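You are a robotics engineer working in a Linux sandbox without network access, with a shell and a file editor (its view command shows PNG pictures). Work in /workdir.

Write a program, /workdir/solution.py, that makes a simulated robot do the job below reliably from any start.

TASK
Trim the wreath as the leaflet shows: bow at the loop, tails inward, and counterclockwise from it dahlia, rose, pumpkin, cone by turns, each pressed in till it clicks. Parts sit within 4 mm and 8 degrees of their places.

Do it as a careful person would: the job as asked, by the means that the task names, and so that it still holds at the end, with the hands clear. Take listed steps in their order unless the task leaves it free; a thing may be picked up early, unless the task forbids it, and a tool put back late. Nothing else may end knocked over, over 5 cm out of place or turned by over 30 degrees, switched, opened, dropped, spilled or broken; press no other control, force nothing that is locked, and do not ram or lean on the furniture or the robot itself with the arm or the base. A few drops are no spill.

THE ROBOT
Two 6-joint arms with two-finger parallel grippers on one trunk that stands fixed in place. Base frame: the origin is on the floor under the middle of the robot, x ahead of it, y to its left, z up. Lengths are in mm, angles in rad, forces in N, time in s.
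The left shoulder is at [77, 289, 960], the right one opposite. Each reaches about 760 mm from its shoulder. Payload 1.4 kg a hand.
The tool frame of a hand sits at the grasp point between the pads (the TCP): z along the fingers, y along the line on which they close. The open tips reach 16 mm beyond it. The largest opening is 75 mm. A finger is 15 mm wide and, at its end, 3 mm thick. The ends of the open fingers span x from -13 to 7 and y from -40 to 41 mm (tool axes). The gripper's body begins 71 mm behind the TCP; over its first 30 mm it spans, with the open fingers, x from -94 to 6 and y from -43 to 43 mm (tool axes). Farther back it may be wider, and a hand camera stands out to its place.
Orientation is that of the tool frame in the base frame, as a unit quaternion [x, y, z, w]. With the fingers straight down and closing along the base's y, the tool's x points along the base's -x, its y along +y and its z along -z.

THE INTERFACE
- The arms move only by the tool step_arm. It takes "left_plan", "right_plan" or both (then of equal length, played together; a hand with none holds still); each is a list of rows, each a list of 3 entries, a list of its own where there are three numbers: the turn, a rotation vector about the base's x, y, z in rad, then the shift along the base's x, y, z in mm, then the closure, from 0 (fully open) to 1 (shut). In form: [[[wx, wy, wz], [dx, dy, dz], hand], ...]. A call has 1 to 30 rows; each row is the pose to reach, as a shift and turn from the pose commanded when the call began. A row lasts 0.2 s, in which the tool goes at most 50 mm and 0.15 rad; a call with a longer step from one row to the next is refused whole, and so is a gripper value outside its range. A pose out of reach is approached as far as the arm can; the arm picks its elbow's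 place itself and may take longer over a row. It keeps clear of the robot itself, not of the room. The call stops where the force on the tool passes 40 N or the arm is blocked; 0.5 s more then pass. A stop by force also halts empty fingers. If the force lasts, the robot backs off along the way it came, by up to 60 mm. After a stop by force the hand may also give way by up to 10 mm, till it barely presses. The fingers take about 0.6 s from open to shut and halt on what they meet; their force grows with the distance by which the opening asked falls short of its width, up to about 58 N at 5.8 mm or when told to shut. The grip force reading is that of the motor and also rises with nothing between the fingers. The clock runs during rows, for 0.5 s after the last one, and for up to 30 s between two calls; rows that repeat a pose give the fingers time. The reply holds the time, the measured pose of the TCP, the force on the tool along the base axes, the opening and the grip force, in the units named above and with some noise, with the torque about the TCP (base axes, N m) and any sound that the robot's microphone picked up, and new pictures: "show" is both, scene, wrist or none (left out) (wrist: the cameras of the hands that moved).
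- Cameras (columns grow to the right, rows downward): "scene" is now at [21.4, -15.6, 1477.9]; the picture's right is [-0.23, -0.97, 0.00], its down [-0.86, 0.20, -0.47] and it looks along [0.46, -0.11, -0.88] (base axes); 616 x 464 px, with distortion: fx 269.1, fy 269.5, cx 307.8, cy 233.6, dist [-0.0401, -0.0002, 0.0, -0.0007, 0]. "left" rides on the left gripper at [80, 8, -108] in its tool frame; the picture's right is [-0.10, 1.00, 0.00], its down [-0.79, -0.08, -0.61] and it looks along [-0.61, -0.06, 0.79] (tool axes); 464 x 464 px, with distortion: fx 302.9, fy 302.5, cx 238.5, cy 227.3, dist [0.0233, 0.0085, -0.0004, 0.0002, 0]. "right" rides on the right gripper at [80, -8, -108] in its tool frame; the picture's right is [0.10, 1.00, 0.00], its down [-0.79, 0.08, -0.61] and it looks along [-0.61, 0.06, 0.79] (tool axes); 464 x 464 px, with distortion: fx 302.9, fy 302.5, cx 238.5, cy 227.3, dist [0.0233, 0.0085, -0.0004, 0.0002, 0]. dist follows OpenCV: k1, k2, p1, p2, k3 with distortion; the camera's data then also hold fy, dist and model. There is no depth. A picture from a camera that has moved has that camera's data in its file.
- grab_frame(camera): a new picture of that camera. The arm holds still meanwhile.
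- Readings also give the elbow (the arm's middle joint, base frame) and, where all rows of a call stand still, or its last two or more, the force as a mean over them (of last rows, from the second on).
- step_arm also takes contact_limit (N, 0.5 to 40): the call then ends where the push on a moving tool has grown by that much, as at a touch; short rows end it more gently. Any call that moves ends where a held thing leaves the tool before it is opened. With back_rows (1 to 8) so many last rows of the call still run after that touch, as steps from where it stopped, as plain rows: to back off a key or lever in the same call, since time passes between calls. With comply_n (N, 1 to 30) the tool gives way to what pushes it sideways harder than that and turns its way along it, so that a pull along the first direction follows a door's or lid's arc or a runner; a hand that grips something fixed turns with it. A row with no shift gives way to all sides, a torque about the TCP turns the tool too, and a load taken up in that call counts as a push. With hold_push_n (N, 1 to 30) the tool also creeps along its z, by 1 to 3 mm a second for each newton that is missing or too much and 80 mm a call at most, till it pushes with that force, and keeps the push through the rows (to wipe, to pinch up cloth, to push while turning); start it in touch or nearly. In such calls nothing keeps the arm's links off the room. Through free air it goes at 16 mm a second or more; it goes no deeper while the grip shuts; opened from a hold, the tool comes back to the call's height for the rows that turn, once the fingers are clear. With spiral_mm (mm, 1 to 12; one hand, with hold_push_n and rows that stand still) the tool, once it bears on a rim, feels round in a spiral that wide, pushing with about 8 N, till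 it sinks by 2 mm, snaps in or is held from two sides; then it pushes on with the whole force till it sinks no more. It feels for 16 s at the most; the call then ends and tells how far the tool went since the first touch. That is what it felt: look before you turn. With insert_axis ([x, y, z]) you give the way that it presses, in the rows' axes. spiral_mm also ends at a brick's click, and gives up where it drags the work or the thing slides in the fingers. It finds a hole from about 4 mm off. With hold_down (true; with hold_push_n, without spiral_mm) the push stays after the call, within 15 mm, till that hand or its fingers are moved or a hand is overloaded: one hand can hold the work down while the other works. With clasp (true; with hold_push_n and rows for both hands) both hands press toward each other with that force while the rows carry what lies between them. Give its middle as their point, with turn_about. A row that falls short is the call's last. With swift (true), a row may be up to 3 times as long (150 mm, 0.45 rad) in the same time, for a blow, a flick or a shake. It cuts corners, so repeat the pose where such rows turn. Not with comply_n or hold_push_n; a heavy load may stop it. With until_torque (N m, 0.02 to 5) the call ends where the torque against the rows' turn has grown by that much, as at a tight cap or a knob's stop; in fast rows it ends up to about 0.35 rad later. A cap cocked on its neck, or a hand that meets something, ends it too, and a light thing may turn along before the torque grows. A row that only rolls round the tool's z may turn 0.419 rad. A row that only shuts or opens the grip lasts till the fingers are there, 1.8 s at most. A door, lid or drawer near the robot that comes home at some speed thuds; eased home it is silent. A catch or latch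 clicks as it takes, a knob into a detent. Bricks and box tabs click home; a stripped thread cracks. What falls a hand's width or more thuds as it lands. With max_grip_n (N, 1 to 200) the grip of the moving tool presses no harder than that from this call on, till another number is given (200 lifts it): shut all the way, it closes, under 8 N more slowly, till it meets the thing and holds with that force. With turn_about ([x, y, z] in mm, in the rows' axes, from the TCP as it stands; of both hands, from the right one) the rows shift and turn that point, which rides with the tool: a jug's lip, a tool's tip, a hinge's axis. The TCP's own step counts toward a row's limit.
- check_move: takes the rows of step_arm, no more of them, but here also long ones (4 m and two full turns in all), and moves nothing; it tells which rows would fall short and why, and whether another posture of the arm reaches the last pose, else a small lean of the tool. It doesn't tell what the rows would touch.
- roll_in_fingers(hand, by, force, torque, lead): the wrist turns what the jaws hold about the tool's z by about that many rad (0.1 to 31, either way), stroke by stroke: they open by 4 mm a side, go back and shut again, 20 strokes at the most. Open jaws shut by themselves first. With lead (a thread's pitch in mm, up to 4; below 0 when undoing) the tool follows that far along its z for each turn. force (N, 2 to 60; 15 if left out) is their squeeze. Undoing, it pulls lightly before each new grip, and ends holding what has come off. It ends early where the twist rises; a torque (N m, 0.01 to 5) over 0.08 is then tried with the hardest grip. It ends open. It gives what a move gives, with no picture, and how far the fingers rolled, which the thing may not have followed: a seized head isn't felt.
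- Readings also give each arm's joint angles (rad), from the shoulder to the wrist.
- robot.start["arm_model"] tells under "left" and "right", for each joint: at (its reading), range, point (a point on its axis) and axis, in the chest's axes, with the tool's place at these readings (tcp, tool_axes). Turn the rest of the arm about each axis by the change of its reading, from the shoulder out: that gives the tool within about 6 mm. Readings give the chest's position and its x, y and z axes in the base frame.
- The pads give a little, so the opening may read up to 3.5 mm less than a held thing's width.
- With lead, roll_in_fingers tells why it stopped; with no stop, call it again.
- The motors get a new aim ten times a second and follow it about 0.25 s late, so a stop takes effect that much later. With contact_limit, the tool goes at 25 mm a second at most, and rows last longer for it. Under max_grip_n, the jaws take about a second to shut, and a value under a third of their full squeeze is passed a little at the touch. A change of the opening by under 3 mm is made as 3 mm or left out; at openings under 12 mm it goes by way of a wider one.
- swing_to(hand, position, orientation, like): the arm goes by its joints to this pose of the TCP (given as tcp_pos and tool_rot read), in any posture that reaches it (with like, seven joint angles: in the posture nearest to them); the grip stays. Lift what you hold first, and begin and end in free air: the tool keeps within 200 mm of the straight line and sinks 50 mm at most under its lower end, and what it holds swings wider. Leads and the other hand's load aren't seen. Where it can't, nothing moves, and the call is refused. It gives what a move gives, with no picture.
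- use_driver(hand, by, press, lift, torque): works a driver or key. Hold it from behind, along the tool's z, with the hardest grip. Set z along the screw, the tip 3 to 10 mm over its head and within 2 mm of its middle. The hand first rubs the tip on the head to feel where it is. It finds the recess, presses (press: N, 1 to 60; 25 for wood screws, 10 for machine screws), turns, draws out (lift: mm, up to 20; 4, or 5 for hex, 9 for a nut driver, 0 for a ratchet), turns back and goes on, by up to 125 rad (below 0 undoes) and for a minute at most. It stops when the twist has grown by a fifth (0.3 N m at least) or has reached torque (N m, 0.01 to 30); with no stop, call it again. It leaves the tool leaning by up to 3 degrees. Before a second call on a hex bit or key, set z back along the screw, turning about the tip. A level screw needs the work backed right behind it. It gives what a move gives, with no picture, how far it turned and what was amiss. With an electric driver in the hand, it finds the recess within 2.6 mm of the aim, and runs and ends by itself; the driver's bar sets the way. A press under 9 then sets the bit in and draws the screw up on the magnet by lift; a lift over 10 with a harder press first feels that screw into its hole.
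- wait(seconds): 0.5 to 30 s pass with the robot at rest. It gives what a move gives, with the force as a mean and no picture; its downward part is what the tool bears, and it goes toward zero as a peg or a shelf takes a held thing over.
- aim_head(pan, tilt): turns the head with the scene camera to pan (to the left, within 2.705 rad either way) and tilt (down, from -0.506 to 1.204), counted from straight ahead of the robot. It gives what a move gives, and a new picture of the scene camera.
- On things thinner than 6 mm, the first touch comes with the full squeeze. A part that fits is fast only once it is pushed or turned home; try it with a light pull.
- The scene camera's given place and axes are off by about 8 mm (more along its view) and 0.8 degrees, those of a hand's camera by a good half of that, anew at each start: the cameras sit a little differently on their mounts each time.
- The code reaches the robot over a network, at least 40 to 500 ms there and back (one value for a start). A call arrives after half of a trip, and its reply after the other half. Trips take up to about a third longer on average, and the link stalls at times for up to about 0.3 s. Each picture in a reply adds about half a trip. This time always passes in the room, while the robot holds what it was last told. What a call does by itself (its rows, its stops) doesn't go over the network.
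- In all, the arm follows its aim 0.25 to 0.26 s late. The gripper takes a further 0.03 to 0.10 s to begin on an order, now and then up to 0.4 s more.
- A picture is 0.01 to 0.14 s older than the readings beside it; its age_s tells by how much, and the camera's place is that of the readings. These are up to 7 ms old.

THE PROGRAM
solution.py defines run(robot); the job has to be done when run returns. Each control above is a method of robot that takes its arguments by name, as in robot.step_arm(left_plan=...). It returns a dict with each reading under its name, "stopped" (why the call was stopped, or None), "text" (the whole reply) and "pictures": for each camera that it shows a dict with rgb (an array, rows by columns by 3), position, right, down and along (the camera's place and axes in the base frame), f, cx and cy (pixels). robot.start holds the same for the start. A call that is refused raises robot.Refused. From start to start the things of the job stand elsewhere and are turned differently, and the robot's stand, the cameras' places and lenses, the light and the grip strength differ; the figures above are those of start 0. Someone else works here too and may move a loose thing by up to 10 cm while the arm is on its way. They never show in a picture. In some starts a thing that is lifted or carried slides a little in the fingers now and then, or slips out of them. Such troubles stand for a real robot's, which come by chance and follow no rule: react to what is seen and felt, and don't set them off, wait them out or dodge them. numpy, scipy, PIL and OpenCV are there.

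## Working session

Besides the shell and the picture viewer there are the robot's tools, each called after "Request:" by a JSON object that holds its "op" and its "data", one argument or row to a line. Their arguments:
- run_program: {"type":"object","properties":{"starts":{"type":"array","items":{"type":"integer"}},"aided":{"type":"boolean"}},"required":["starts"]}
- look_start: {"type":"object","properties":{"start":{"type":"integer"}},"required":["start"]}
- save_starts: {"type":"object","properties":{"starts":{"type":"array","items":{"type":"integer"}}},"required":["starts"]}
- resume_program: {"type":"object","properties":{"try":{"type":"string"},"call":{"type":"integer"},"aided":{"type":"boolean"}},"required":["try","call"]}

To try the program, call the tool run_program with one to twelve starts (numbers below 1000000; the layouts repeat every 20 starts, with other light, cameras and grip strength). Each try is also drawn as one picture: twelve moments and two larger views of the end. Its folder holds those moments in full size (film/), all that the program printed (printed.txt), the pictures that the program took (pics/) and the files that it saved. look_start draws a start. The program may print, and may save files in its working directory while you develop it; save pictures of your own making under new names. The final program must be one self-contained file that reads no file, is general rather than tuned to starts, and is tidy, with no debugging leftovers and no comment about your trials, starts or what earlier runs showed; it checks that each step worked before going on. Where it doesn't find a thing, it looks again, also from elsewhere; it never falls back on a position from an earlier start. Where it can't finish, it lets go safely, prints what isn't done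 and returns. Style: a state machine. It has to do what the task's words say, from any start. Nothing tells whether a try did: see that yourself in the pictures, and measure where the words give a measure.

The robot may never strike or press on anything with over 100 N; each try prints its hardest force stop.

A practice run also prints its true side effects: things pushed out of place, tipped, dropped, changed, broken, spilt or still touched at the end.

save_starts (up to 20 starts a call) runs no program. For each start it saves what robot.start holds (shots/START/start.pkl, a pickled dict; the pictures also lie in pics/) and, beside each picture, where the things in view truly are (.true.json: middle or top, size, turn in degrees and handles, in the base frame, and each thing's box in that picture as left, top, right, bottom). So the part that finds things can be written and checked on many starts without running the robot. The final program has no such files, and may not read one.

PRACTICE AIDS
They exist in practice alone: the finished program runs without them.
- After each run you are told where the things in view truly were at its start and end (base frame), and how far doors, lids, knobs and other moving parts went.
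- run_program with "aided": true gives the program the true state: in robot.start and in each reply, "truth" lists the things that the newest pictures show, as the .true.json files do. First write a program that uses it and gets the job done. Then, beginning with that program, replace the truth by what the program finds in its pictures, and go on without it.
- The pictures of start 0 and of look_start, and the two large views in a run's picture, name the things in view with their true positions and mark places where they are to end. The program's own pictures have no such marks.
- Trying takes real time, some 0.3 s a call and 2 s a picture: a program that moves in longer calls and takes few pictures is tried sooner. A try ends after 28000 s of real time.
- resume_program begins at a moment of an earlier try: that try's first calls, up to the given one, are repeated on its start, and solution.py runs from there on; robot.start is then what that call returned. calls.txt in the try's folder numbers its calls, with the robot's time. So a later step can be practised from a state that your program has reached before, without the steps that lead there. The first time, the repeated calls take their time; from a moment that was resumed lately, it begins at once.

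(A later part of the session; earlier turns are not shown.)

View /workdir/runs/003_start0/film.png

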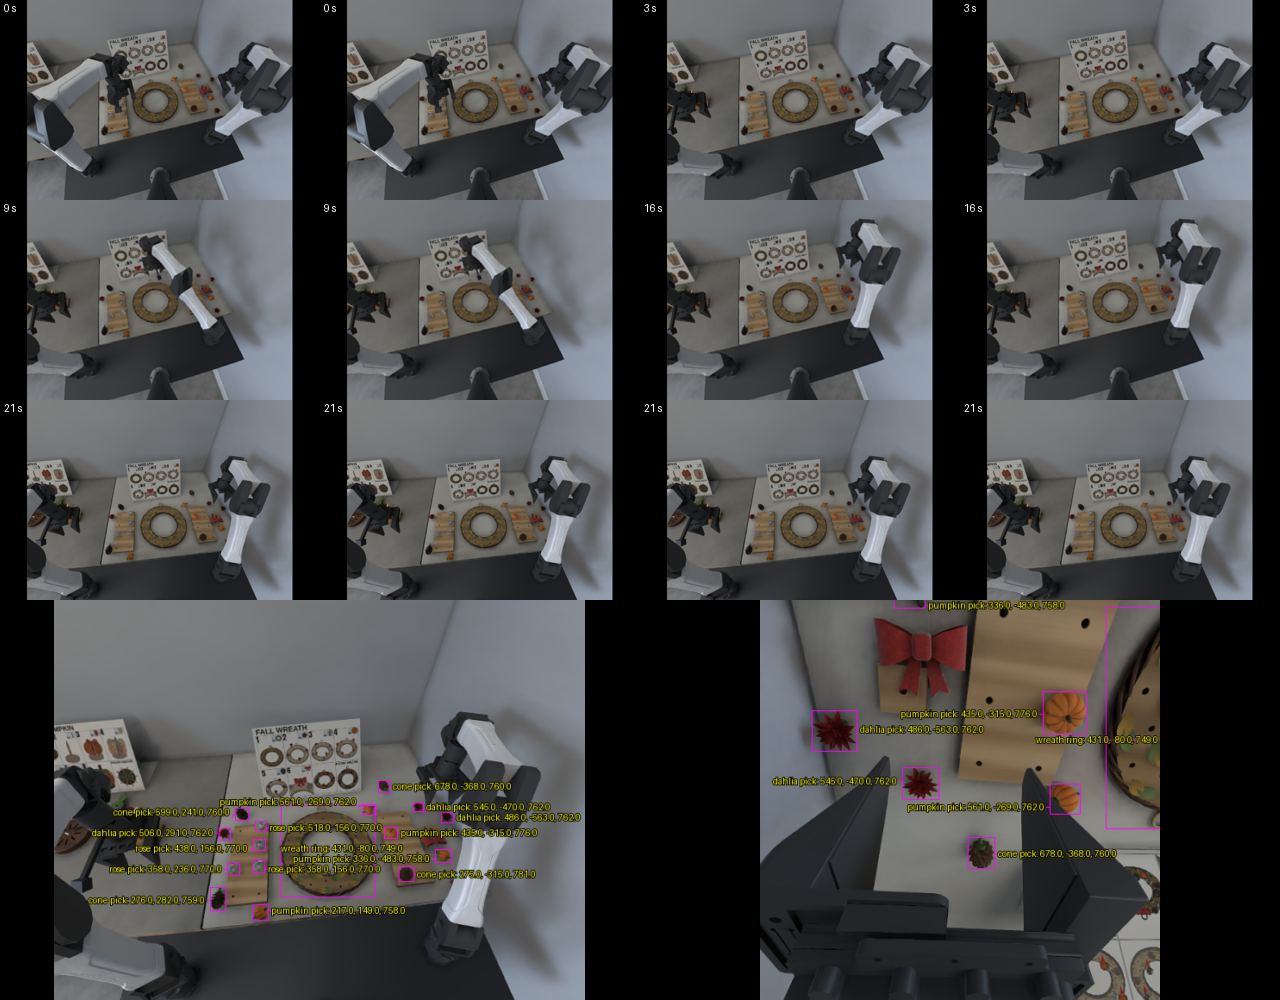

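```bash
cd /workdir; cat > tmp/mont.py <<'E'
import sys,cv2,numpy as np
def mont(ims,cols=3,scale=1.0,labels=None):
    h=max(i.shape[0] for i in ims); w=max(i.shape[1] for i in ims)
    rows=(len(ims)+cols-1)//cols
    out=np.zeros((int(h*scale)*rows,int(w*scale)*cols,3),np.uint8)
    for k,i in enumerate(ims):
        i=cv2.resize(i,(int(i.shape[1]*scale),int(i.shape[0]*scale)),interpolation=cv2.INTER_CUBIC if scale>1 else cv2.INTER_AREA)
        if labels: cv2.putText(i,str(labels[k]),(3,14),0,.5,(0,255,255),1)
        y=(k//cols)*int(h*scale); x=(k%cols)*int(w*scale)
        out[y:y+i.shape[0],x:x+i.shape[1]]=i
    return out
if __name__=='__main__':
    out,cols,scale=sys.argv[1],int(sys.argv[2]),float(sys.argv[3])
    fs=sys.argv[4:]
    ims=[cv2.imread(f) for f in fs]
    ims=[i[::-1,::-1].copy() if ('left' in f or 'right' in f) else i for i,f in zip(ims,fs)]
    cv2.imwrite(out,mont(ims,cols,scale,[f.split('/')[-1][:-4] for f in fs]))
E
cd runs/003_start0/pics; python3 ../../../tmp/mont.py /workdir/tmp/m.png 2 1.5 004_right.png 005_right.png 007_right.png 013_right.png
```

```text
(no output)
```

View /workdir/tmp/m.png

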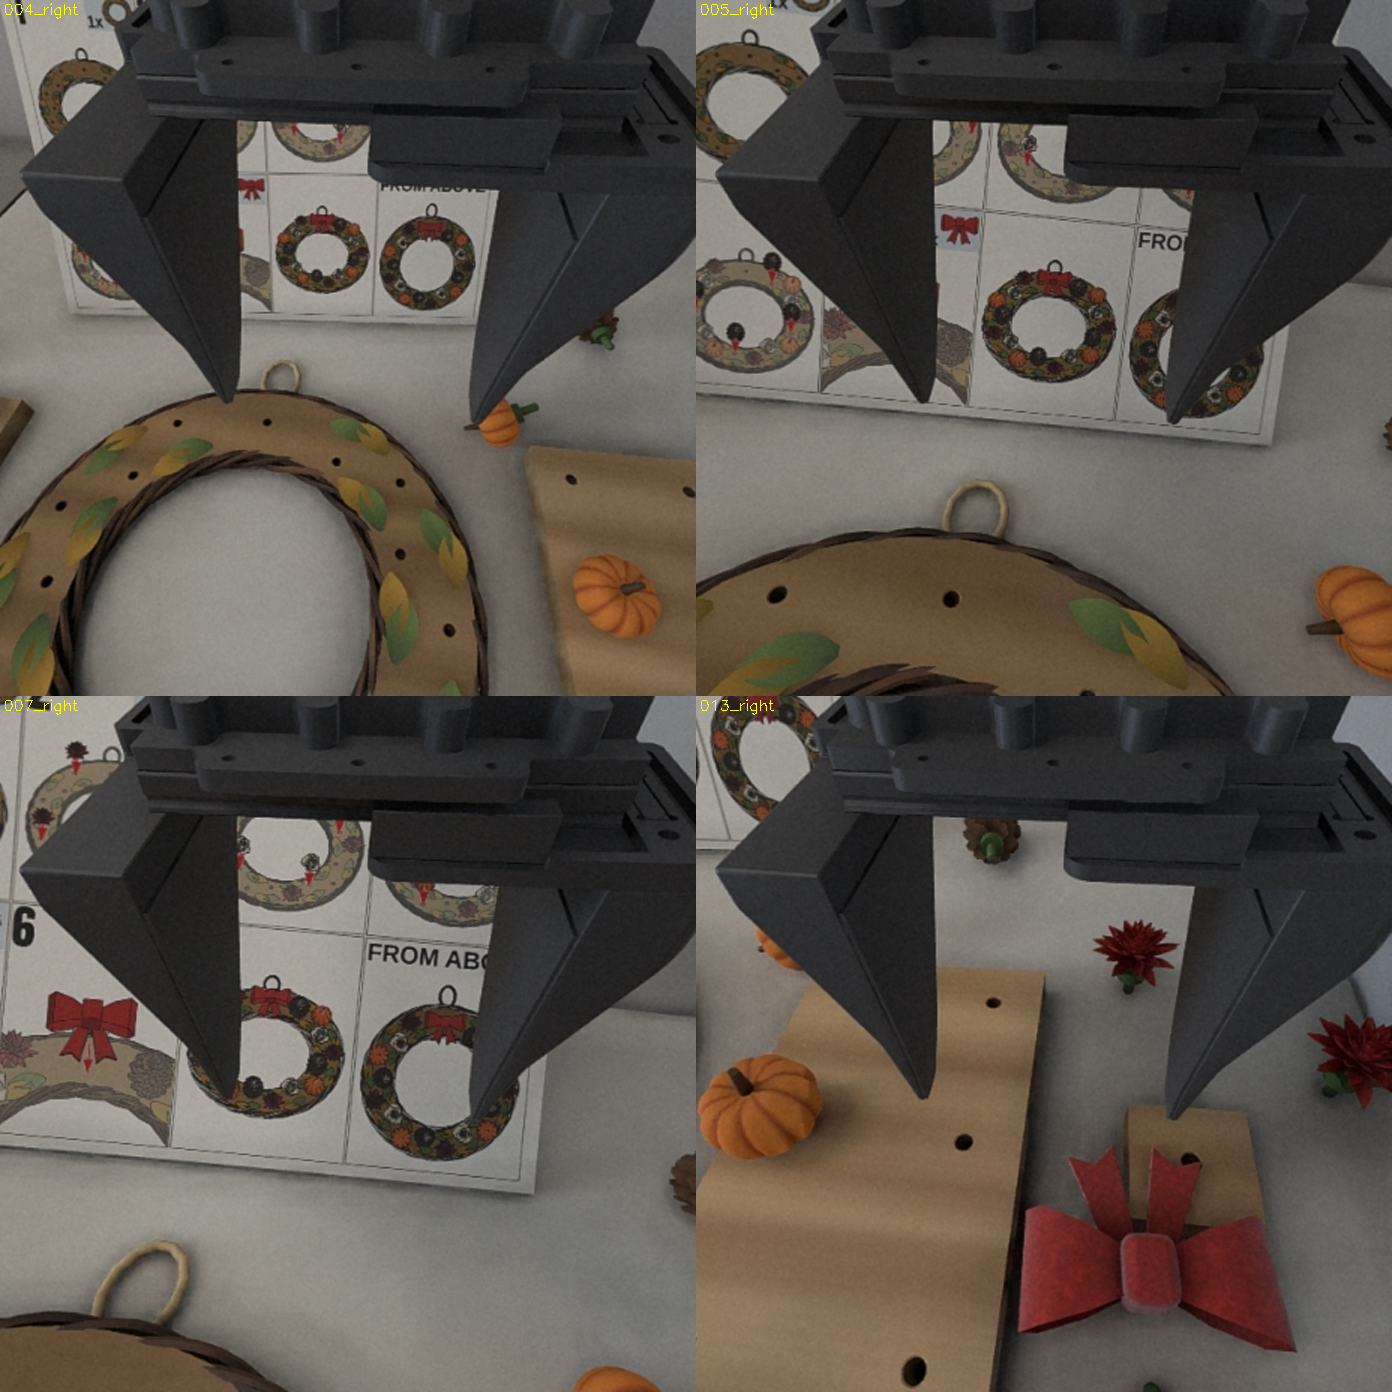

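```bash
cd /workdir; python3 - <<'E'
import cv2,sys
sys.path.insert(0,'tmp')
from mont import mont
ims=[cv2.imread(f'shots/{s}/pics/000_scene.png')[90:370,90:540] for s in range(20)]
cv2.imwrite('tmp/m.png',mont(ims,4,1.0,list(range(20))))
E
cat > tmp/tab2.py <<'E'
import json,numpy as np
A=[]
for s in range(20):
    T={}
    for c in ('scene','left','right'):
        for t in json.load(open(f'shots/{s}/pics/000_{c}.true.json'))['things']:
            T[(t['name'],tuple(t['centre']))]=t
    for t in T.values(): A.append((s,t))
    print(s,[(t['name'][:6],t['centre'],t['yaw'],t['tilt']) for t in T.values() if 'ring' in t['name'] or 'bow' in t['name']])
for n in ('dahlia','rose','pumpkin pick','cone'):
    print(n,sorted((t['tilt'],int(t['centre'][2])) for s,t in A if n in t['name'] and t['tilt']>0), 'stand',sum(1 for s,t in A if n in t['name'] and t['tilt']==0 and t['foot_top_z'][0]<743),'rack',sum(1 for s,t in A if n in t['name'] and t['tilt']==0 and t['foot_top_z'][0]>743))
d=sorted((int(np.hypot(t['centre'][0]-60,abs(t['centre'][1])-300)),s,t['name'][:4],t['tilt']) for s,t in A if 'pick' in t['name'] or 'bow' in t['name'])
print(d[:12]);print(d[-40:])
print(set(t['name'] for s,t in A))
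E
python3 tmp/tab2.py
```

```text
0 [('wreath', [431.0, -80.0, 749.0], -90.0, 0)]
1 [('wreath', [473.0, 35.0, 749.0], -91.0, 0), ('ribbon', [378.0, -345.0, 760.0], -159.0, 2)]
2 [('wreath', [440.0, 11.0, 749.0], -96.0, 0), ('ribbon', [420.0, -341.0, 760.0], 106.0, 3)]
3 [('wreath', [431.0, 20.0, 749.0], -90.0, 0), ('ribbon', [366.0, -425.0, 753.0], -27.0, 25)]
4 [('wreath', [482.0, -26.0, 749.0], -82.0, 0), ('ribbon', [476.0, -476.0, 760.0], 154.0, 2)]
5 [('wreath', [481.0, 20.0, 749.0], -90.0, 0), ('ribbon', [628.0, -402.0, 753.0], 2.0, 25)]
6 [('wreath', [428.0, -5.0, 749.0], -90.0, 0)]
7 [('wreath', [508.0, 75.0, 749.0], -90.0, 0)]
8 [('wreath', [498.0, -66.0, 749.0], -87.0, 0)]
9 [('wreath', [508.0, -20.0, 749.0], -92.0, 0), ('ribbon', [580.0, -490.0, 760.0], -164.0, 3)]
10 [('wreath', [506.0, -42.0, 749.0], -88.0, 0)]
11 [('wreath', [431.0, 70.0, 749.0], -90.0, 0)]
12 [('wreath', [431.0, 70.0, 749.0], -89.0, 0)]
13 [('wreath', [531.0, -30.0, 749.0], -90.0, 0)]
14 [('wreath', [434.0, 60.0, 749.0], -89.0, 0), ('ribbon', [320.0, -402.0, 753.0], -6.0, 25)]
15 [('wreath', [495.0, 36.0, 749.0], -93.0, 0)]
16 [('wreath', [537.0, 66.0, 749.0], -93.0, 0)]
17 [('wreath', [444.0, 20.0, 749.0], -94.0, 0)]
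18 [('wreath', [491.0, 62.0, 749.0], -87.0, 0), ('ribbon', [622.0, -361.0, 753.0], -150.0, 25)]
19 [('wreath', [481.0, 52.0, 749.0], 88.0, 0)]
dahlia [(58, 754), (58, 754), (59, 752), (60, 753), (60, 753), (60, 753), (60, 754), (60, 754)] stand 44 rack 19
rose [(68, 751)] stand 38 rack 35
pumpkin pick [(56, 759), (57, 758), (57, 758), (57, 758), (57, 758), (57, 758), (57, 758), (57, 758), (57, 758), (57, 758), (57, 758), (57, 758), (57, 758), (57, 758), (57, 758), (57, 758), (57, 758), (57, 758), (57, 758), (57, 758), (57, 758), (57, 758), (57, 758), (57, 759), (57, 759), (59, 758), (59, 758), (59, 758), (59, 758), (60, 758), (60, 758), (60, 758), (60, 758), (60, 758), (60, 758), (60, 758), (60, 758), (60, 758), (60, 758), (60, 758), (65, 758), (65, 758), (112, 762), (112, 762), (124, 762), (124, 762), (127, 762), (133, 762), (133, 762), (136, 762), (136, 762), (138, 762), (139, 762), (139, 762)] stand 1 rack 19
cone [(82, 759), (82, 759), (82, 759), (82, 759), (82, 759), (82, 759), (82, 759), (82, 759), (82, 759), (82, 759), (83, 759), (84, 759), (89, 760), (89, 760), (89, 760), (89, 760), (89, 760), (89, 760), (89, 760), (89, 760), (89, 760), (89, 760), (89, 760), (89, 760), (89, 760), (89, 760), (89, 760), (89, 768), (92, 760), (92, 760), (94, 761), (95, 760), (95, 760), (95, 760), (95, 760), (96, 760), (96, 760), (96, 760), (96, 760), (96, 760), (98, 762), (98, 762), (98, 762), (98, 762), (98, 762), (99, 761), (100, 761), (105, 763)] stand 0 rack 23
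[(150, 14, 'pump', 57), (151, 3, 'cone', 96), (155, 3, 'pump', 136), (164, 14, 'pump', 133), (170, 11, 'pump', 57), (172, 17, 'dahl', 0), (179, 11, 'rose', 0), (180, 6, 'dahl', 0), (188, 17, 'pump', 0), (190, 14, 'dahl', 0), (192, 15, 'pump', 124), (196, 2, 'cone', 98)]
[(565, 18, 'ribb', 25), (572, 15, 'rose', 0), (577, 5, 'ribb', 25), (577, 12, 'pump', 57), (579, 14, 'dahl', 0), (583, 4, 'rose', 0), (589, 2, 'cone', 89), (590, 19, 'pump', 57), (591, 5, 'cone', 89), (596, 1, 'rose', 0), (596, 8, 'rose', 0), (602, 19, 'dahl', 0), (610, 19, 'cone', 89), (615, 10, 'pump', 60), (615, 13, 'rose', 0), (615, 18, 'pump', 65), (619, 11, 'cone', 82), (623, 12, 'rose', 0), (624, 16, 'dahl', 0), (627, 1, 'pump', 57), (630, 6, 'rose', 0), (631, 5, 'cone', 82), (635, 16, 'rose', 0), (636, 13, 'dahl', 0), (636, 17, 'rose', 0), (637, 9, 'pump', 57), (644, 13, 'pump', 57), (649, 7, 'dahl', 0), (650, 10, 'rose', 0), (652, 8, 'cone', 95), (661, 1, 'cone', 82), (666, 12, 'pump', 57), (669, 18, 'dahl', 0), (672, 1, 'cone', 96), (673, 16, 'pump', 57), (686, 13, 'rose', 0), (691, 7, 'cone', 98), (692, 7, 'rose', 0), (696, 9, 'rose', 0), (714, 16, 'dahl', 0)]
{'rose pick', 'ribbon bow', 'wreath ring', 'cream pumpkin slat', 'cone pick', 'dahlia pick', 'pumpkin pick'}
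```

View /workdir/tmp/m.png

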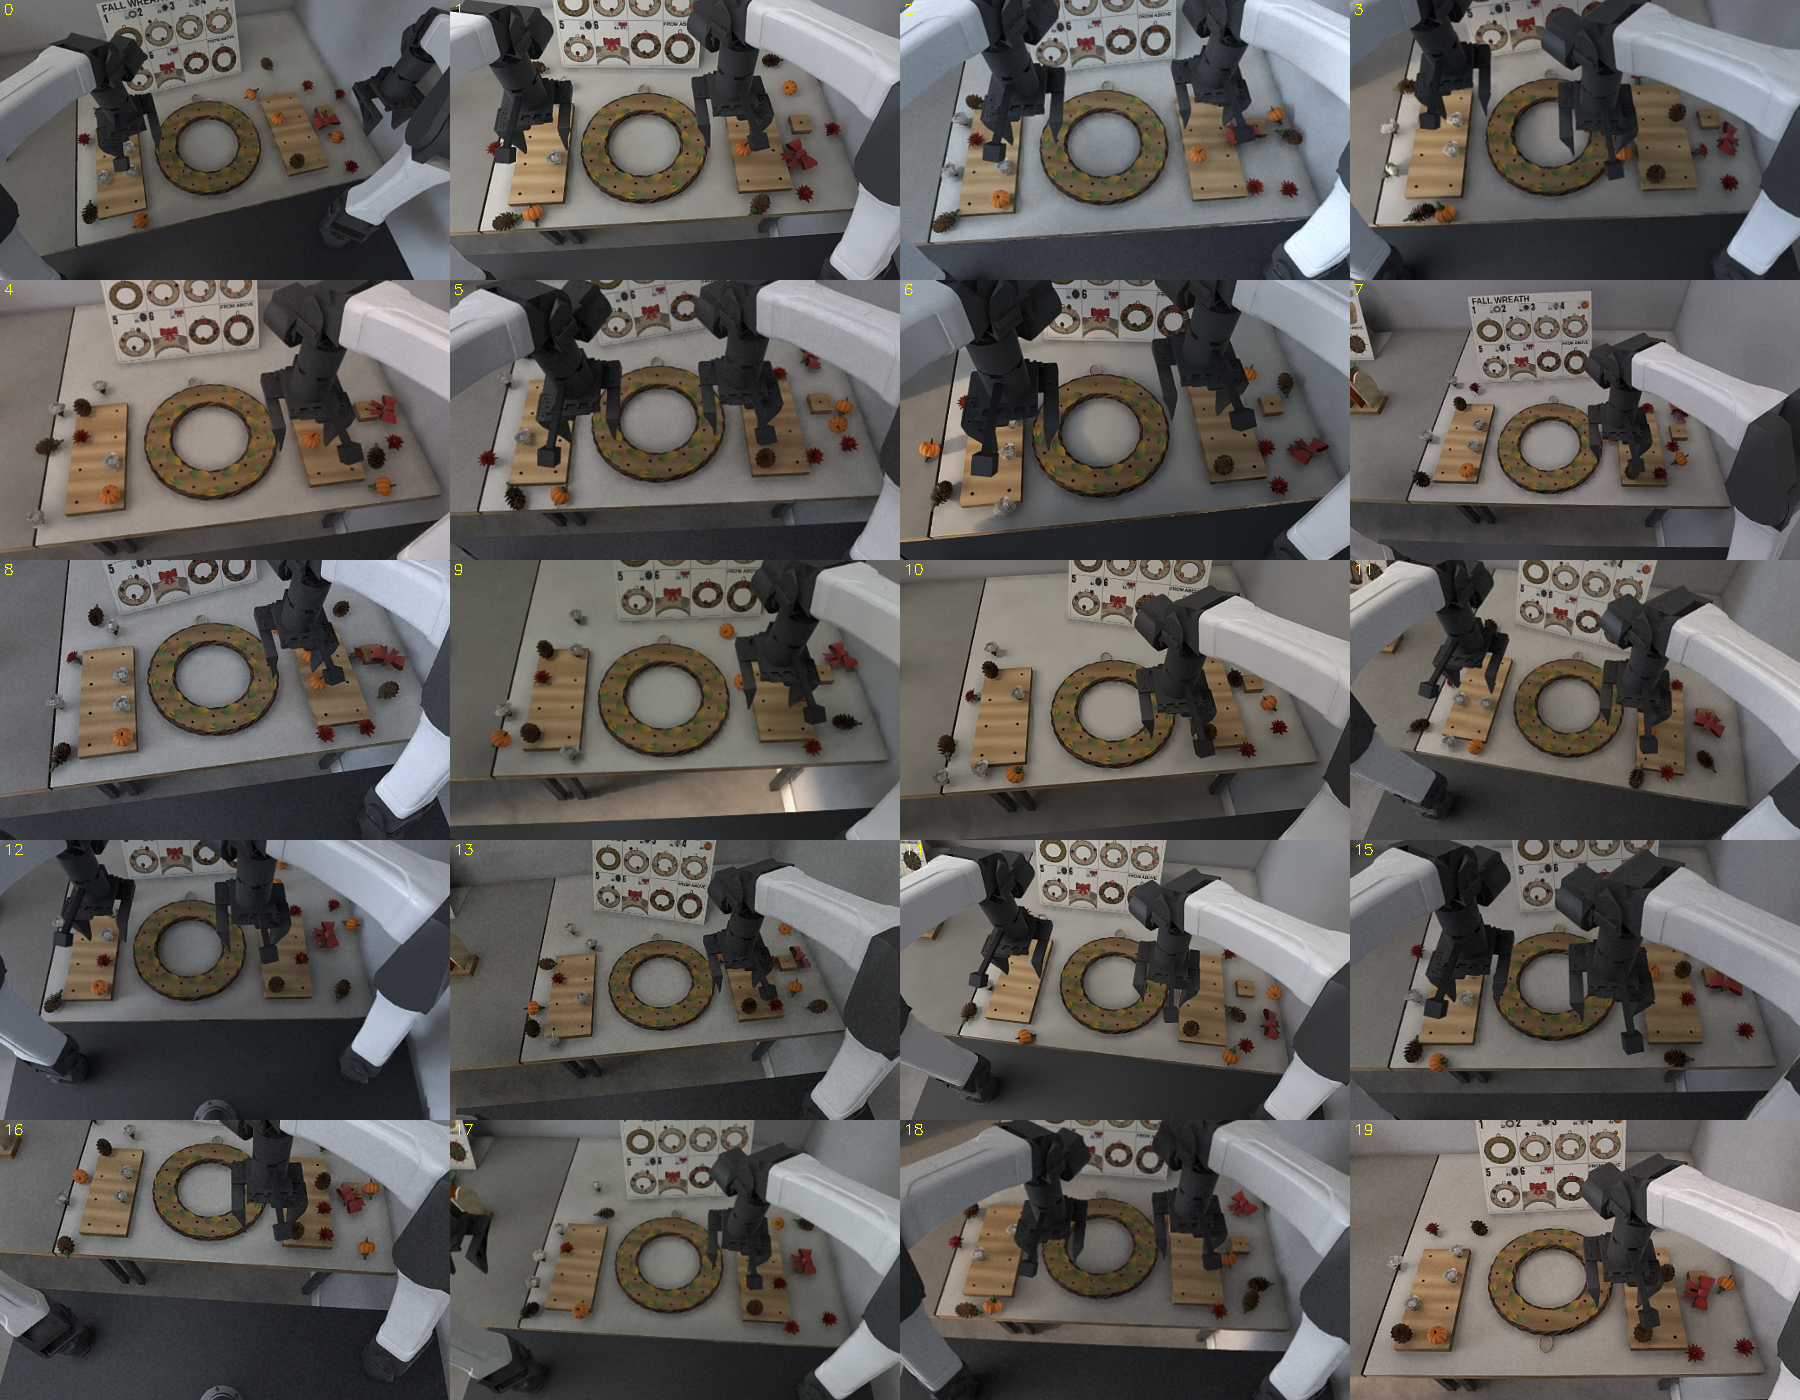

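```bash
cd /workdir; cat > tmp/kin0.py <<'E'
import pickle,numpy as np
from scipy.spatial.transform import Rotation as Rot
np.set_printoptions(precision=3,suppress=True,linewidth=150)
def fk(m,q):
    R=np.eye(3);t=np.zeros(3);pts=[];ax=[]
    for i in range(7):
        p=np.array(m['point'][i]);a=np.array(m['axis'][i])
        pts.append(R@p+t);ax.append(R@a)
        if i==2: continue
        r=Rot.from_rotvec(a/np.linalg.norm(a)*(q[i]-m['at'][i])).as_matrix()
        t=R@(p-r@p)+t;R=R@r
    return R@m['tcp']+t,R@np.array(m['tool_axes']).T,np.array(pts),np.array(ax)
for s in (0,1,7):
  st=pickle.load(open(f'shots/{s}/start.pkl','rb'))
  for h in ('left','right'):
    m=st['arm_model'][h]
    p,R,pts,ax=fk(m,[0,0,0,np.pi/2,0,np.pi/2,0])
    print(s,h,p,st['chest position'],st['chest axes'][0]);print(np.c_[pts,ax][[0,1,3,4,5,6]]); print(R.T.ravel())
st=pickle.load(open(f'shots/0/start.pkl','rb'))
L=pickle.load(open('runs/003_start0/log.pkl','rb'))
for n,k,r in L:
    if 'right_tcp_pos' in r:
        p,R,_,_=fk(st['arm_model']['right'],r['right_joint angles'])
        print(p+r['chest position']-r['right_tcp_pos'],np.degrees(Rot.from_matrix(R@Rot.from_quat(r['right_tool_rot']).as_matrix().T).as_rotvec()))
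print(L[4][2]['text'])
E
python3 tmp/kin0.py
```

```text
0 left [565.23  300.01  279.953] [0.1, -0.2, 960.2] [1.0, -0.0002, 0.0]
[[ 60.    300.    -40.9     0.      0.     -1.   ]
 [ 80.025 300.018   0.     -0.      1.      0.   ]
 [ 79.955 299.954 263.976  -0.      1.     -0.   ]
 [324.969 299.973 323.95   -0.      1.     -0.   ]
 [398.966 300.007 363.472  -0.     -0.      1.   ]
 [434.27  300.047 323.987  -1.     -0.     -0.   ]]
[ 0.  0. -1. -0.  1.  0.  1.  0.  0.]
0 right [ 565.26  -299.935  280.002] [0.1, -0.2, 960.2] [1.0, -0.0002, 0.0]
[[  60.    -300.     -40.9      0.       0.       1.   ]
 [  79.99  -299.925    0.       0.       1.       0.   ]
 [  80.03  -300.007  263.988    0.       1.      -0.   ]
 [ 325.    -300.007  324.001    0.       1.      -0.   ]
 [ 399.024 -300.048  363.515    0.      -0.      -1.   ]
 [ 434.302 -300.009  324.05     1.      -0.       0.   ]]
[ 0. -0. -1.  0.  1. -0.  1. -0.  0.]
1 left [565.229 299.932 279.991] [0.1, 0.2, 960.0] [1.0, -0.0002, 0.0]
[[ 60.    300.    -40.9     0.      0.     -1.   ]
 [ 79.972 299.918   0.      0.      1.      0.   ]
 [ 80.025 299.966 263.971   0.      1.     -0.   ]
 [325.001 299.946 323.99    0.      1.      0.   ]
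 [398.939 299.933 363.487  -0.      0.      1.   ]
 [434.302 299.987 324.011  -1.      0.     -0.   ]]
[ 0. -0. -1. -0.  1. -0.  1. -0.  0.]
1 right [ 565.372 -300.029  279.973] [0.1, 0.2, 960.0] [1.0, -0.0002, 0.0]
[[  60.    -300.     -40.9      0.       0.       1.   ]
 [  80.048 -299.953    0.       0.       1.       0.   ]
 [  79.968 -299.95   264.019    0.       1.      -0.   ]
 [ 325.025 -300.015  324.032    0.       1.      -0.   ]
 [ 399.017 -300.009  363.536   -0.      -0.      -1.   ]
 [ 434.329 -299.993  324.053    1.       0.       0.   ]]
[ 0.  0. -1.  0.  1.  0.  1.  0.  0.]
7 left [565.326 299.954 279.974] [0.0, -0.1, 960.0] [1.0, -0.0002, 0.0]
[[ 60.    300.    -40.9     0.      0.     -1.   ]
 [ 79.942 299.977   0.      0.      1.      0.   ]
 [ 79.98  300.012 264.019   0.      1.      0.   ]
 [325.007 300.027 324.05    0.      1.     -0.   ]
 [399.041 299.972 363.599  -0.      0.      1.   ]
 [434.312 299.926 324.057  -1.      0.     -0.   ]]
[ 0. -0. -1.  0.  1. -0.  1. -0.  0.]
7 right [ 565.308 -299.978  280.104] [0.0, -0.1, 960.0] [1.0, -0.0002, 0.0]
[[  60.    -300.     -40.9      0.       0.       1.   ]
 [  79.973 -299.967    0.       0.       1.       0.   ]
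 [  80.012 -300.013  263.96     0.       1.       0.   ]
 [ 324.977 -300.008  324.058    0.       1.       0.   ]
 [ 399.067 -299.994  363.557    0.      -0.      -1.   ]
 [ 434.277 -299.972  324.113    1.       0.       0.   ]]
[ 0.  0. -1. -0.  1.  0.  1.  0.  0.]
[-0.014 -0.143  0.373] [-0.081 -0.062  0.   ]
[-0.115  0.15   0.111] [ 0.061  0.136 -0.044]
[ 0.31  -0.459  0.384] [ 0.034 -0.001  0.009]
[ 0.185 -0.345  0.486] [ 0.027 -0.03  -0.032]
[ 0.052 -0.205  0.308] [-0.003 -0.103 -0.007]
[-0.355  0.335  0.12 ] [0.042 0.11  0.01 ]
[-0.02   0.438  0.485] [-0.017 -0.077 -0.027]
[ 0.435 -0.818  0.174] [-0.001  0.011 -0.076]
[ 0.338 -0.099  0.288] [0.004 0.017 0.029]
[ 0.127 -0.424  0.659] [-0.056 -0.063  0.   ]
[ 0.319 -0.168  0.139] [-0.116  0.04   0.002]
[ 0.219 -0.168  0.139] [-0.116  0.04   0.002]
clock: 8.7
left_tcp_pos: [298.4, 401.3, 980.2]
left_tool_rot: [0.0, 1.0, 0.004, -0.002]
left_wrist_force: [0.2, -1.0, 0.6]
left_wrist_torque: [0.0, -0.02, 0.0]
left_width: 75.0
left_grasp_force: 0.1
left_joint angles: [-0.34, 0.106, 0.0, 1.712, 1.323, 1.58, -0.34]
left_elbow: [104.8, 316.1, 1222.1]
right_tcp_pos: [569.5, -95.1, 913.4]
right_tool_rot: [0.004, 0.979, -0.005, 0.203]
right_wrist_force: [-0.8, -0.5, 0.2]
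right_wrist_torque: [0.02, 0.0, 0.02]
right_width: 75.0
right_grasp_force: 0.2
right_joint angles: [0.403, 1.164, 0.0, 0.29, 1.312, 1.738, 0.38]
right_elbow: [300.7, -196.9, 1063.9]
right hand out of reach, approached as far as the arm can: row 5 (row 5: the arm can't take that pose from this posture; short by 28.0 mm and 0.07 rad)
right joints allow a turn about the tool's z of: [1.571, 0.0]
chest position: [0.1, -0.2, 960.2]
chest axes: [[1.0, 0.0, 0.0], [0.0, 1.0, 0.0], [0.0, 0.0, 1.0]]
head pan, tilt: [-0.227, 1.084]
```

```bash
cd /workdir; mkdir -p src dev; cat > dev/lib0.py <<'E'
import numpy as np, pickle, os, time, cv2
from scipy.spatial.transform import Rotation as Rot
np.set_printoptions(precision=2,suppress=True,linewidth=170)
DOWN=np.diag([-1.,1,-1])
rad=np.radians
def rv(v): return Rot.from_rotvec(v).as_matrix()
def Rz(a): return rv([0,0,a])
def Ry(a): return rv([0,a,0])
def Rx(a): return rv([a,0,0])
SIDE={'left':1,'right':-1}
LO=np.array([-2.58,-1.535,.24,-1.535,.035,-2.059]);HI=np.array([2.58,2.059,3.054,1.535,3.106,2.059])
FA=np.hypot(245,60);FB=np.arctan2(60,245)
TOOL0=np.array([[0,0,1.],[0,1,0],[-1,0,0]])
def fk(h,q):
    s=SIDE[h]
    R=Rz(-s*q[0]);p=np.array([60,300*s,960.])+R@[20,0,0]
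    R=R@Ry(q[1]);p=p+R@[0,0,264]
    R=R@Ry(q[2]-np.pi/2);p=p+R@[245,0,60]
    R=R@Ry(q[3]);p=p+R@[74,0,0]
    R=R@Rz(s*(q[4]-np.pi/2))@Rx(-s*q[5])
    return p+R@[166.3,0,-44],R@TOOL0
def ik(h,p,R):
    s=SIDE[h];w=p-R@[44,0,166.3]-[60,300*s,960.]
    yaw=np.arctan2(w[1],w[0]);M=Rz(-yaw)@R@TOOL0.T
    pitch,c,r=Rot.from_matrix(M).as_euler('YZX')
    if pitch<-1.5:pitch+=2*np.pi
    x=np.hypot(w[0],w[1])-20-74*np.cos(pitch);z=w[2]+74*np.sin(pitch)
    d=np.hypot(x,z);ce=(d*d-264**2-FA**2)/(2*264*FA)
    if abs(ce)>1:return None
    e=np.arccos(ce);q2=np.arctan2(x,z)-np.arctan2(FA*np.sin(e),264+FA*np.cos(e));q3=e+FB
    q=np.array([-s*yaw,q2,q3,pitch-q2-q3+np.pi/2,s*c+np.pi/2,-s*r])
    return q if (q>LO).all() and (q<HI).all() else None
def q6(r,h): return np.array(r[h+'_joint angles'])[[0,1,3,4,5,6]]
def tool(h,p,lean,roll=0,az=None):
    if az is None: az=np.arctan2(p[1]-300*SIDE[h],p[0]-60)
    return Rz(az)@Ry(-rad(lean))@DOWN@Rz(rad(roll))
CAM={'left':np.array([80,8,-108.]),'right':np.array([80,-8,-108.])}
def camaxes(h):
    s=SIDE[h]
    return np.array([[-.1*s,.995,0],[-.79,-.08*s,-.61],[-.61,-.06*s,.79]]).T
def lookat(h,target,dist,lean,roll=0,az=None,px=(0,-.25)):
    R=tool(h,target,lean,roll,az);d=camaxes(h)@[px[0],px[1],1];d/=np.linalg.norm(d)
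    return np.array(target)-R@(CAM[h]+d*dist),R
class B:
    def __init__(s,robot):
        s.r=robot; s.last=robot.start; s.grip={h:float(np.clip(1-robot.start[h+'_width']/75,0,1)) for h in SIDE}; s.log=[('start',{},robot.start)];s.verbose=False
    def pose(s,h):
        return np.array(s.last[h+'_tcp_pos']),Rot.from_quat(s.last[h+'_tool_rot']).as_matrix()
    def call(s,name,**k):
        r=getattr(s.r,name)(**k)
        if 'left_tcp_pos' in r: s.last=r
        else: r={**s.last,**r}
        s.log.append((name,k,r))
        return r
    def move(s,h,p,R,grip=None,step=40,show=None,hold=1,joint=False,**k):
        p=np.array(p,float);q1=ik(h,p,R)
        if q1 is None:
            print('unreachable',h,p);return None
        p0,R0=s.pose(h); d=p-p0; w=Rot.from_matrix(R@R0.T).as_rotvec()
        if grip is not None: s.grip[h]=grip
        n=int(max(np.ceil(np.linalg.norm(d)/step),np.ceil(np.linalg.norm(w)/.13),1))
        rows=[[list(w*(i+1)/n),list(d*(i+1)/n),s.grip[h]] for i in range(n)]
        if joint:
            q0=ik(h,p0,R0); n=int(n*1.3)+1
            P=[fk(h,q0+(q1-q0)*(i+1)/n) for i in range(n)]
            rows=[[list(Rot.from_matrix(b@R0.T).as_rotvec()),list(a-p0),s.grip[h]] for a,b in P]
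        rows+=rows[-1:]*hold
        if show: k['show']=show
        r=s.call('step_arm',**{h+'_plan':rows[:30]},**k)
        p1,R1=s.pose(h)
        extra=[l for l in r['text'].split('\n') if not l.startswith(('left_','right_','chest','head','clock'))]
        if s.verbose or extra or r['stopped'] or np.linalg.norm(p1-p)>6:
            print(len(s.log)-1,h,'to',np.round(p),'err',np.round(p1-p,1),np.round(np.degrees(Rot.from_matrix(R1@R.T).as_rotvec()),1),r['stopped'],r[h+'_wrist_force'],r[h+'_width'],r[h+'_grasp_force'],extra)
        return r
    def look(s,c):
        return s.call('grab_frame',camera=c)
    def park(s,h):
        p=np.array([250,480*SIDE[h],1000.]);s.move(h,p,tool(h,p,0),joint=True)
    def save(s):
        pickle.dump(s.log,open('log.pkl','wb'))
def cam(pic):
    K=np.array([[pic['f'],0,pic['cx']],[0,pic['fy'],pic['cy']],[0,0,1]])
    R=np.array([pic['right'],pic['down'],pic['along']]).T
    u,_,v=np.linalg.svd(R)
    return K,np.array(pic['dist'],float),u@v,np.array(pic['position'],float)
def proj(c,P):
    K,D,R,p=c;X=(np.asarray(P,float)-p)@R;x=X[...,0]/X[...,2];y=X[...,1]/X[...,2];r=x*x+y*y
    f=1+D[0]*r+D[1]*r*r
    return np.stack([K[0,0]*(x*f+2*D[2]*x*y+D[3]*(r+2*x*x))+K[0,2],K[1,1]*(y*f+D[2]*(r+2*y*y)+2*D[3]*x*y)+K[1,2]],-1)
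def rays(c,uv):
    K,D,R,p=c;u=cv2.undistortPoints(np.asarray(uv,float).reshape(-1,1,2),K,D).reshape(-1,2)
    d=np.c_[u,np.ones(len(u))]@R.T;return d/np.linalg.norm(d,axis=1)[:,None]
def onplane(c,uv,z):
    d=rays(c,uv);return c[3]+d*((z-c[3][2])/d[:,2])[:,None]
E
python3 - <<'E'
import sys;sys.path.insert(0,'dev')
from lib0 import *
L=pickle.load(open('runs/003_start0/log.pkl','rb'))
for n,k,r in L[2:8]:
  for h in ('left','right'):
    if 'right_tcp_pos' in r:
        p,R=fk(h,q6(r,h));print(p-r[h+'_tcp_pos'],np.degrees(Rot.from_matrix(R@Rot.from_quat(r[h+'_tool_rot']).as_matrix().T).as_rotvec()),ik(h,p,R)-q6(r,h))
for roll in (0,45,90):
  for z in (760,790):
    out=[]
    for lean in (-40,-20,0,10,20,30,40,50,60):
        ok=[r for r in range(60,800,5) if ik('left',np.array([60+r,300,z]),tool('left',[600,300],lean,roll)) is not None]
        out.append((lean,min(ok),max(ok)) if ok else None)
    print(roll,z,out)
E
```

```text
[0.21 0.39 0.36] [ 0.05 -0.09 -0.  ] [ 0.  0. -0. -0.  0.  0.]
[-0.2   0.27 -0.11] [ 0.06  0.14 -0.04] [-0. -0.  0. -0.  0. -0.]
[0.21 0.29 0.36] [ 0.05 -0.09 -0.  ] [ 0.  0. -0. -0.  0.  0.]
[ 0.23 -0.34  0.16] [0.03 0.   0.01] [ 0.  0.  0.  0. -0. -0.]
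[0.21 0.29 0.36] [ 0.05 -0.09 -0.  ] [ 0.  0. -0. -0.  0.  0.]
[ 0.13 -0.22  0.29] [ 0.03 -0.03 -0.03] [-0. -0.  0. -0.  0. -0.]
[ 0.32 -0.02  0.33] [-0.06 -0.12 -0.  ] [ 0.  0. -0. -0.  0.  0.]
[ 0.   -0.07  0.11] [-0.   -0.1  -0.01] [ 0. -0.  0. -0. -0.  0.]
[ 0.22 -0.02  0.33] [-0.06 -0.12 -0.  ] [ 0.  0. -0. -0.  0.  0.]
[-0.41  0.46 -0.08] [0.04 0.11 0.01] [-0.  0. -0.  0.  0.  0.]
[ 0.22 -0.02  0.33] [-0.06 -0.12 -0.  ] [ 0.  0. -0. -0.  0.  0.]
[-0.07  0.57  0.29] [-0.02 -0.07 -0.03] [-0.  0. -0.  0. -0.  0.]
0 760 [(-40, 60, 305), (-20, 60, 405), (0, 60, 490), (10, 95, 530), (20, 140, 575), (30, 185, 615), (40, 225, 655), (50, 260, 690), (60, 315, 720)]
0 790 [(-40, 60, 295), (-20, 60, 395), (0, 60, 485), (10, 60, 525), (20, 110, 570), (30, 165, 610), (40, 215, 655), (50, 260, 690), (60, 295, 720)]
45 760 [(-40, 60, 310), (-20, 60, 415), (0, 60, 500), (10, 100, 540), (20, 145, 585), (30, 195, 625), (40, 235, 665), (50, 60, 695), (60, 80, 725)]
45 790 [(-40, 60, 300), (-20, 60, 405), (0, 60, 495), (10, 70, 540), (20, 120, 580), (30, 175, 625), (40, 225, 660), (50, 60, 695), (60, 80, 725)]
90 760 [(-40, 60, 325), (-20, 60, 440), (0, 85, 530), (10, 130, 570), (20, 175, 615), (30, 220, 650), (40, 255, 685), (50, 60, 715), (60, 75, 735)]
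90 790 [(-40, 60, 310), (-20, 60, 430), (0, 60, 525), (10, 100, 570), (20, 155, 610), (30, 210, 650), (40, 60, 685), (50, 60, 715), (60, 75, 740)]
```

```bash
cd /workdir; cat > solution.py <<'E'
import sys; sys.path.insert(0,'/workdir/dev')
from lib0 import *
def run(robot):
    t0=time.time()
    b=B(robot)
    ring=[t for t in robot.start['truth'] if 'ring' in t['name']][0]['centre']
    c=np.array([ring[0],ring[1],758.])
    b.park('left');b.park('right')
    b.look('scene')
    rng=np.random.default_rng(1)
    for h in ('left','right'):
        n=0
        while n<16:
            tgt=c+[*rng.uniform(-60,60,2),0]
            p,R=lookat(h,tgt,rng.uniform(230,380),rng.uniform(-35,35),rng.uniform(-70,70))
            if ik(h,p,R) is None or p[2]<850 or p[0]>600 or (p+R@CAM[h])[2]<870: continue
            if n==0: b.move(h,p+[0,0,0],R,joint=True)
            b.move(h,p,R,joint=True,hold=2,show='wrist');n+=1
        b.park(h)
    print(time.time()-t0,b.last['clock'])
    b.save()
E
```

```text
(no output)
```

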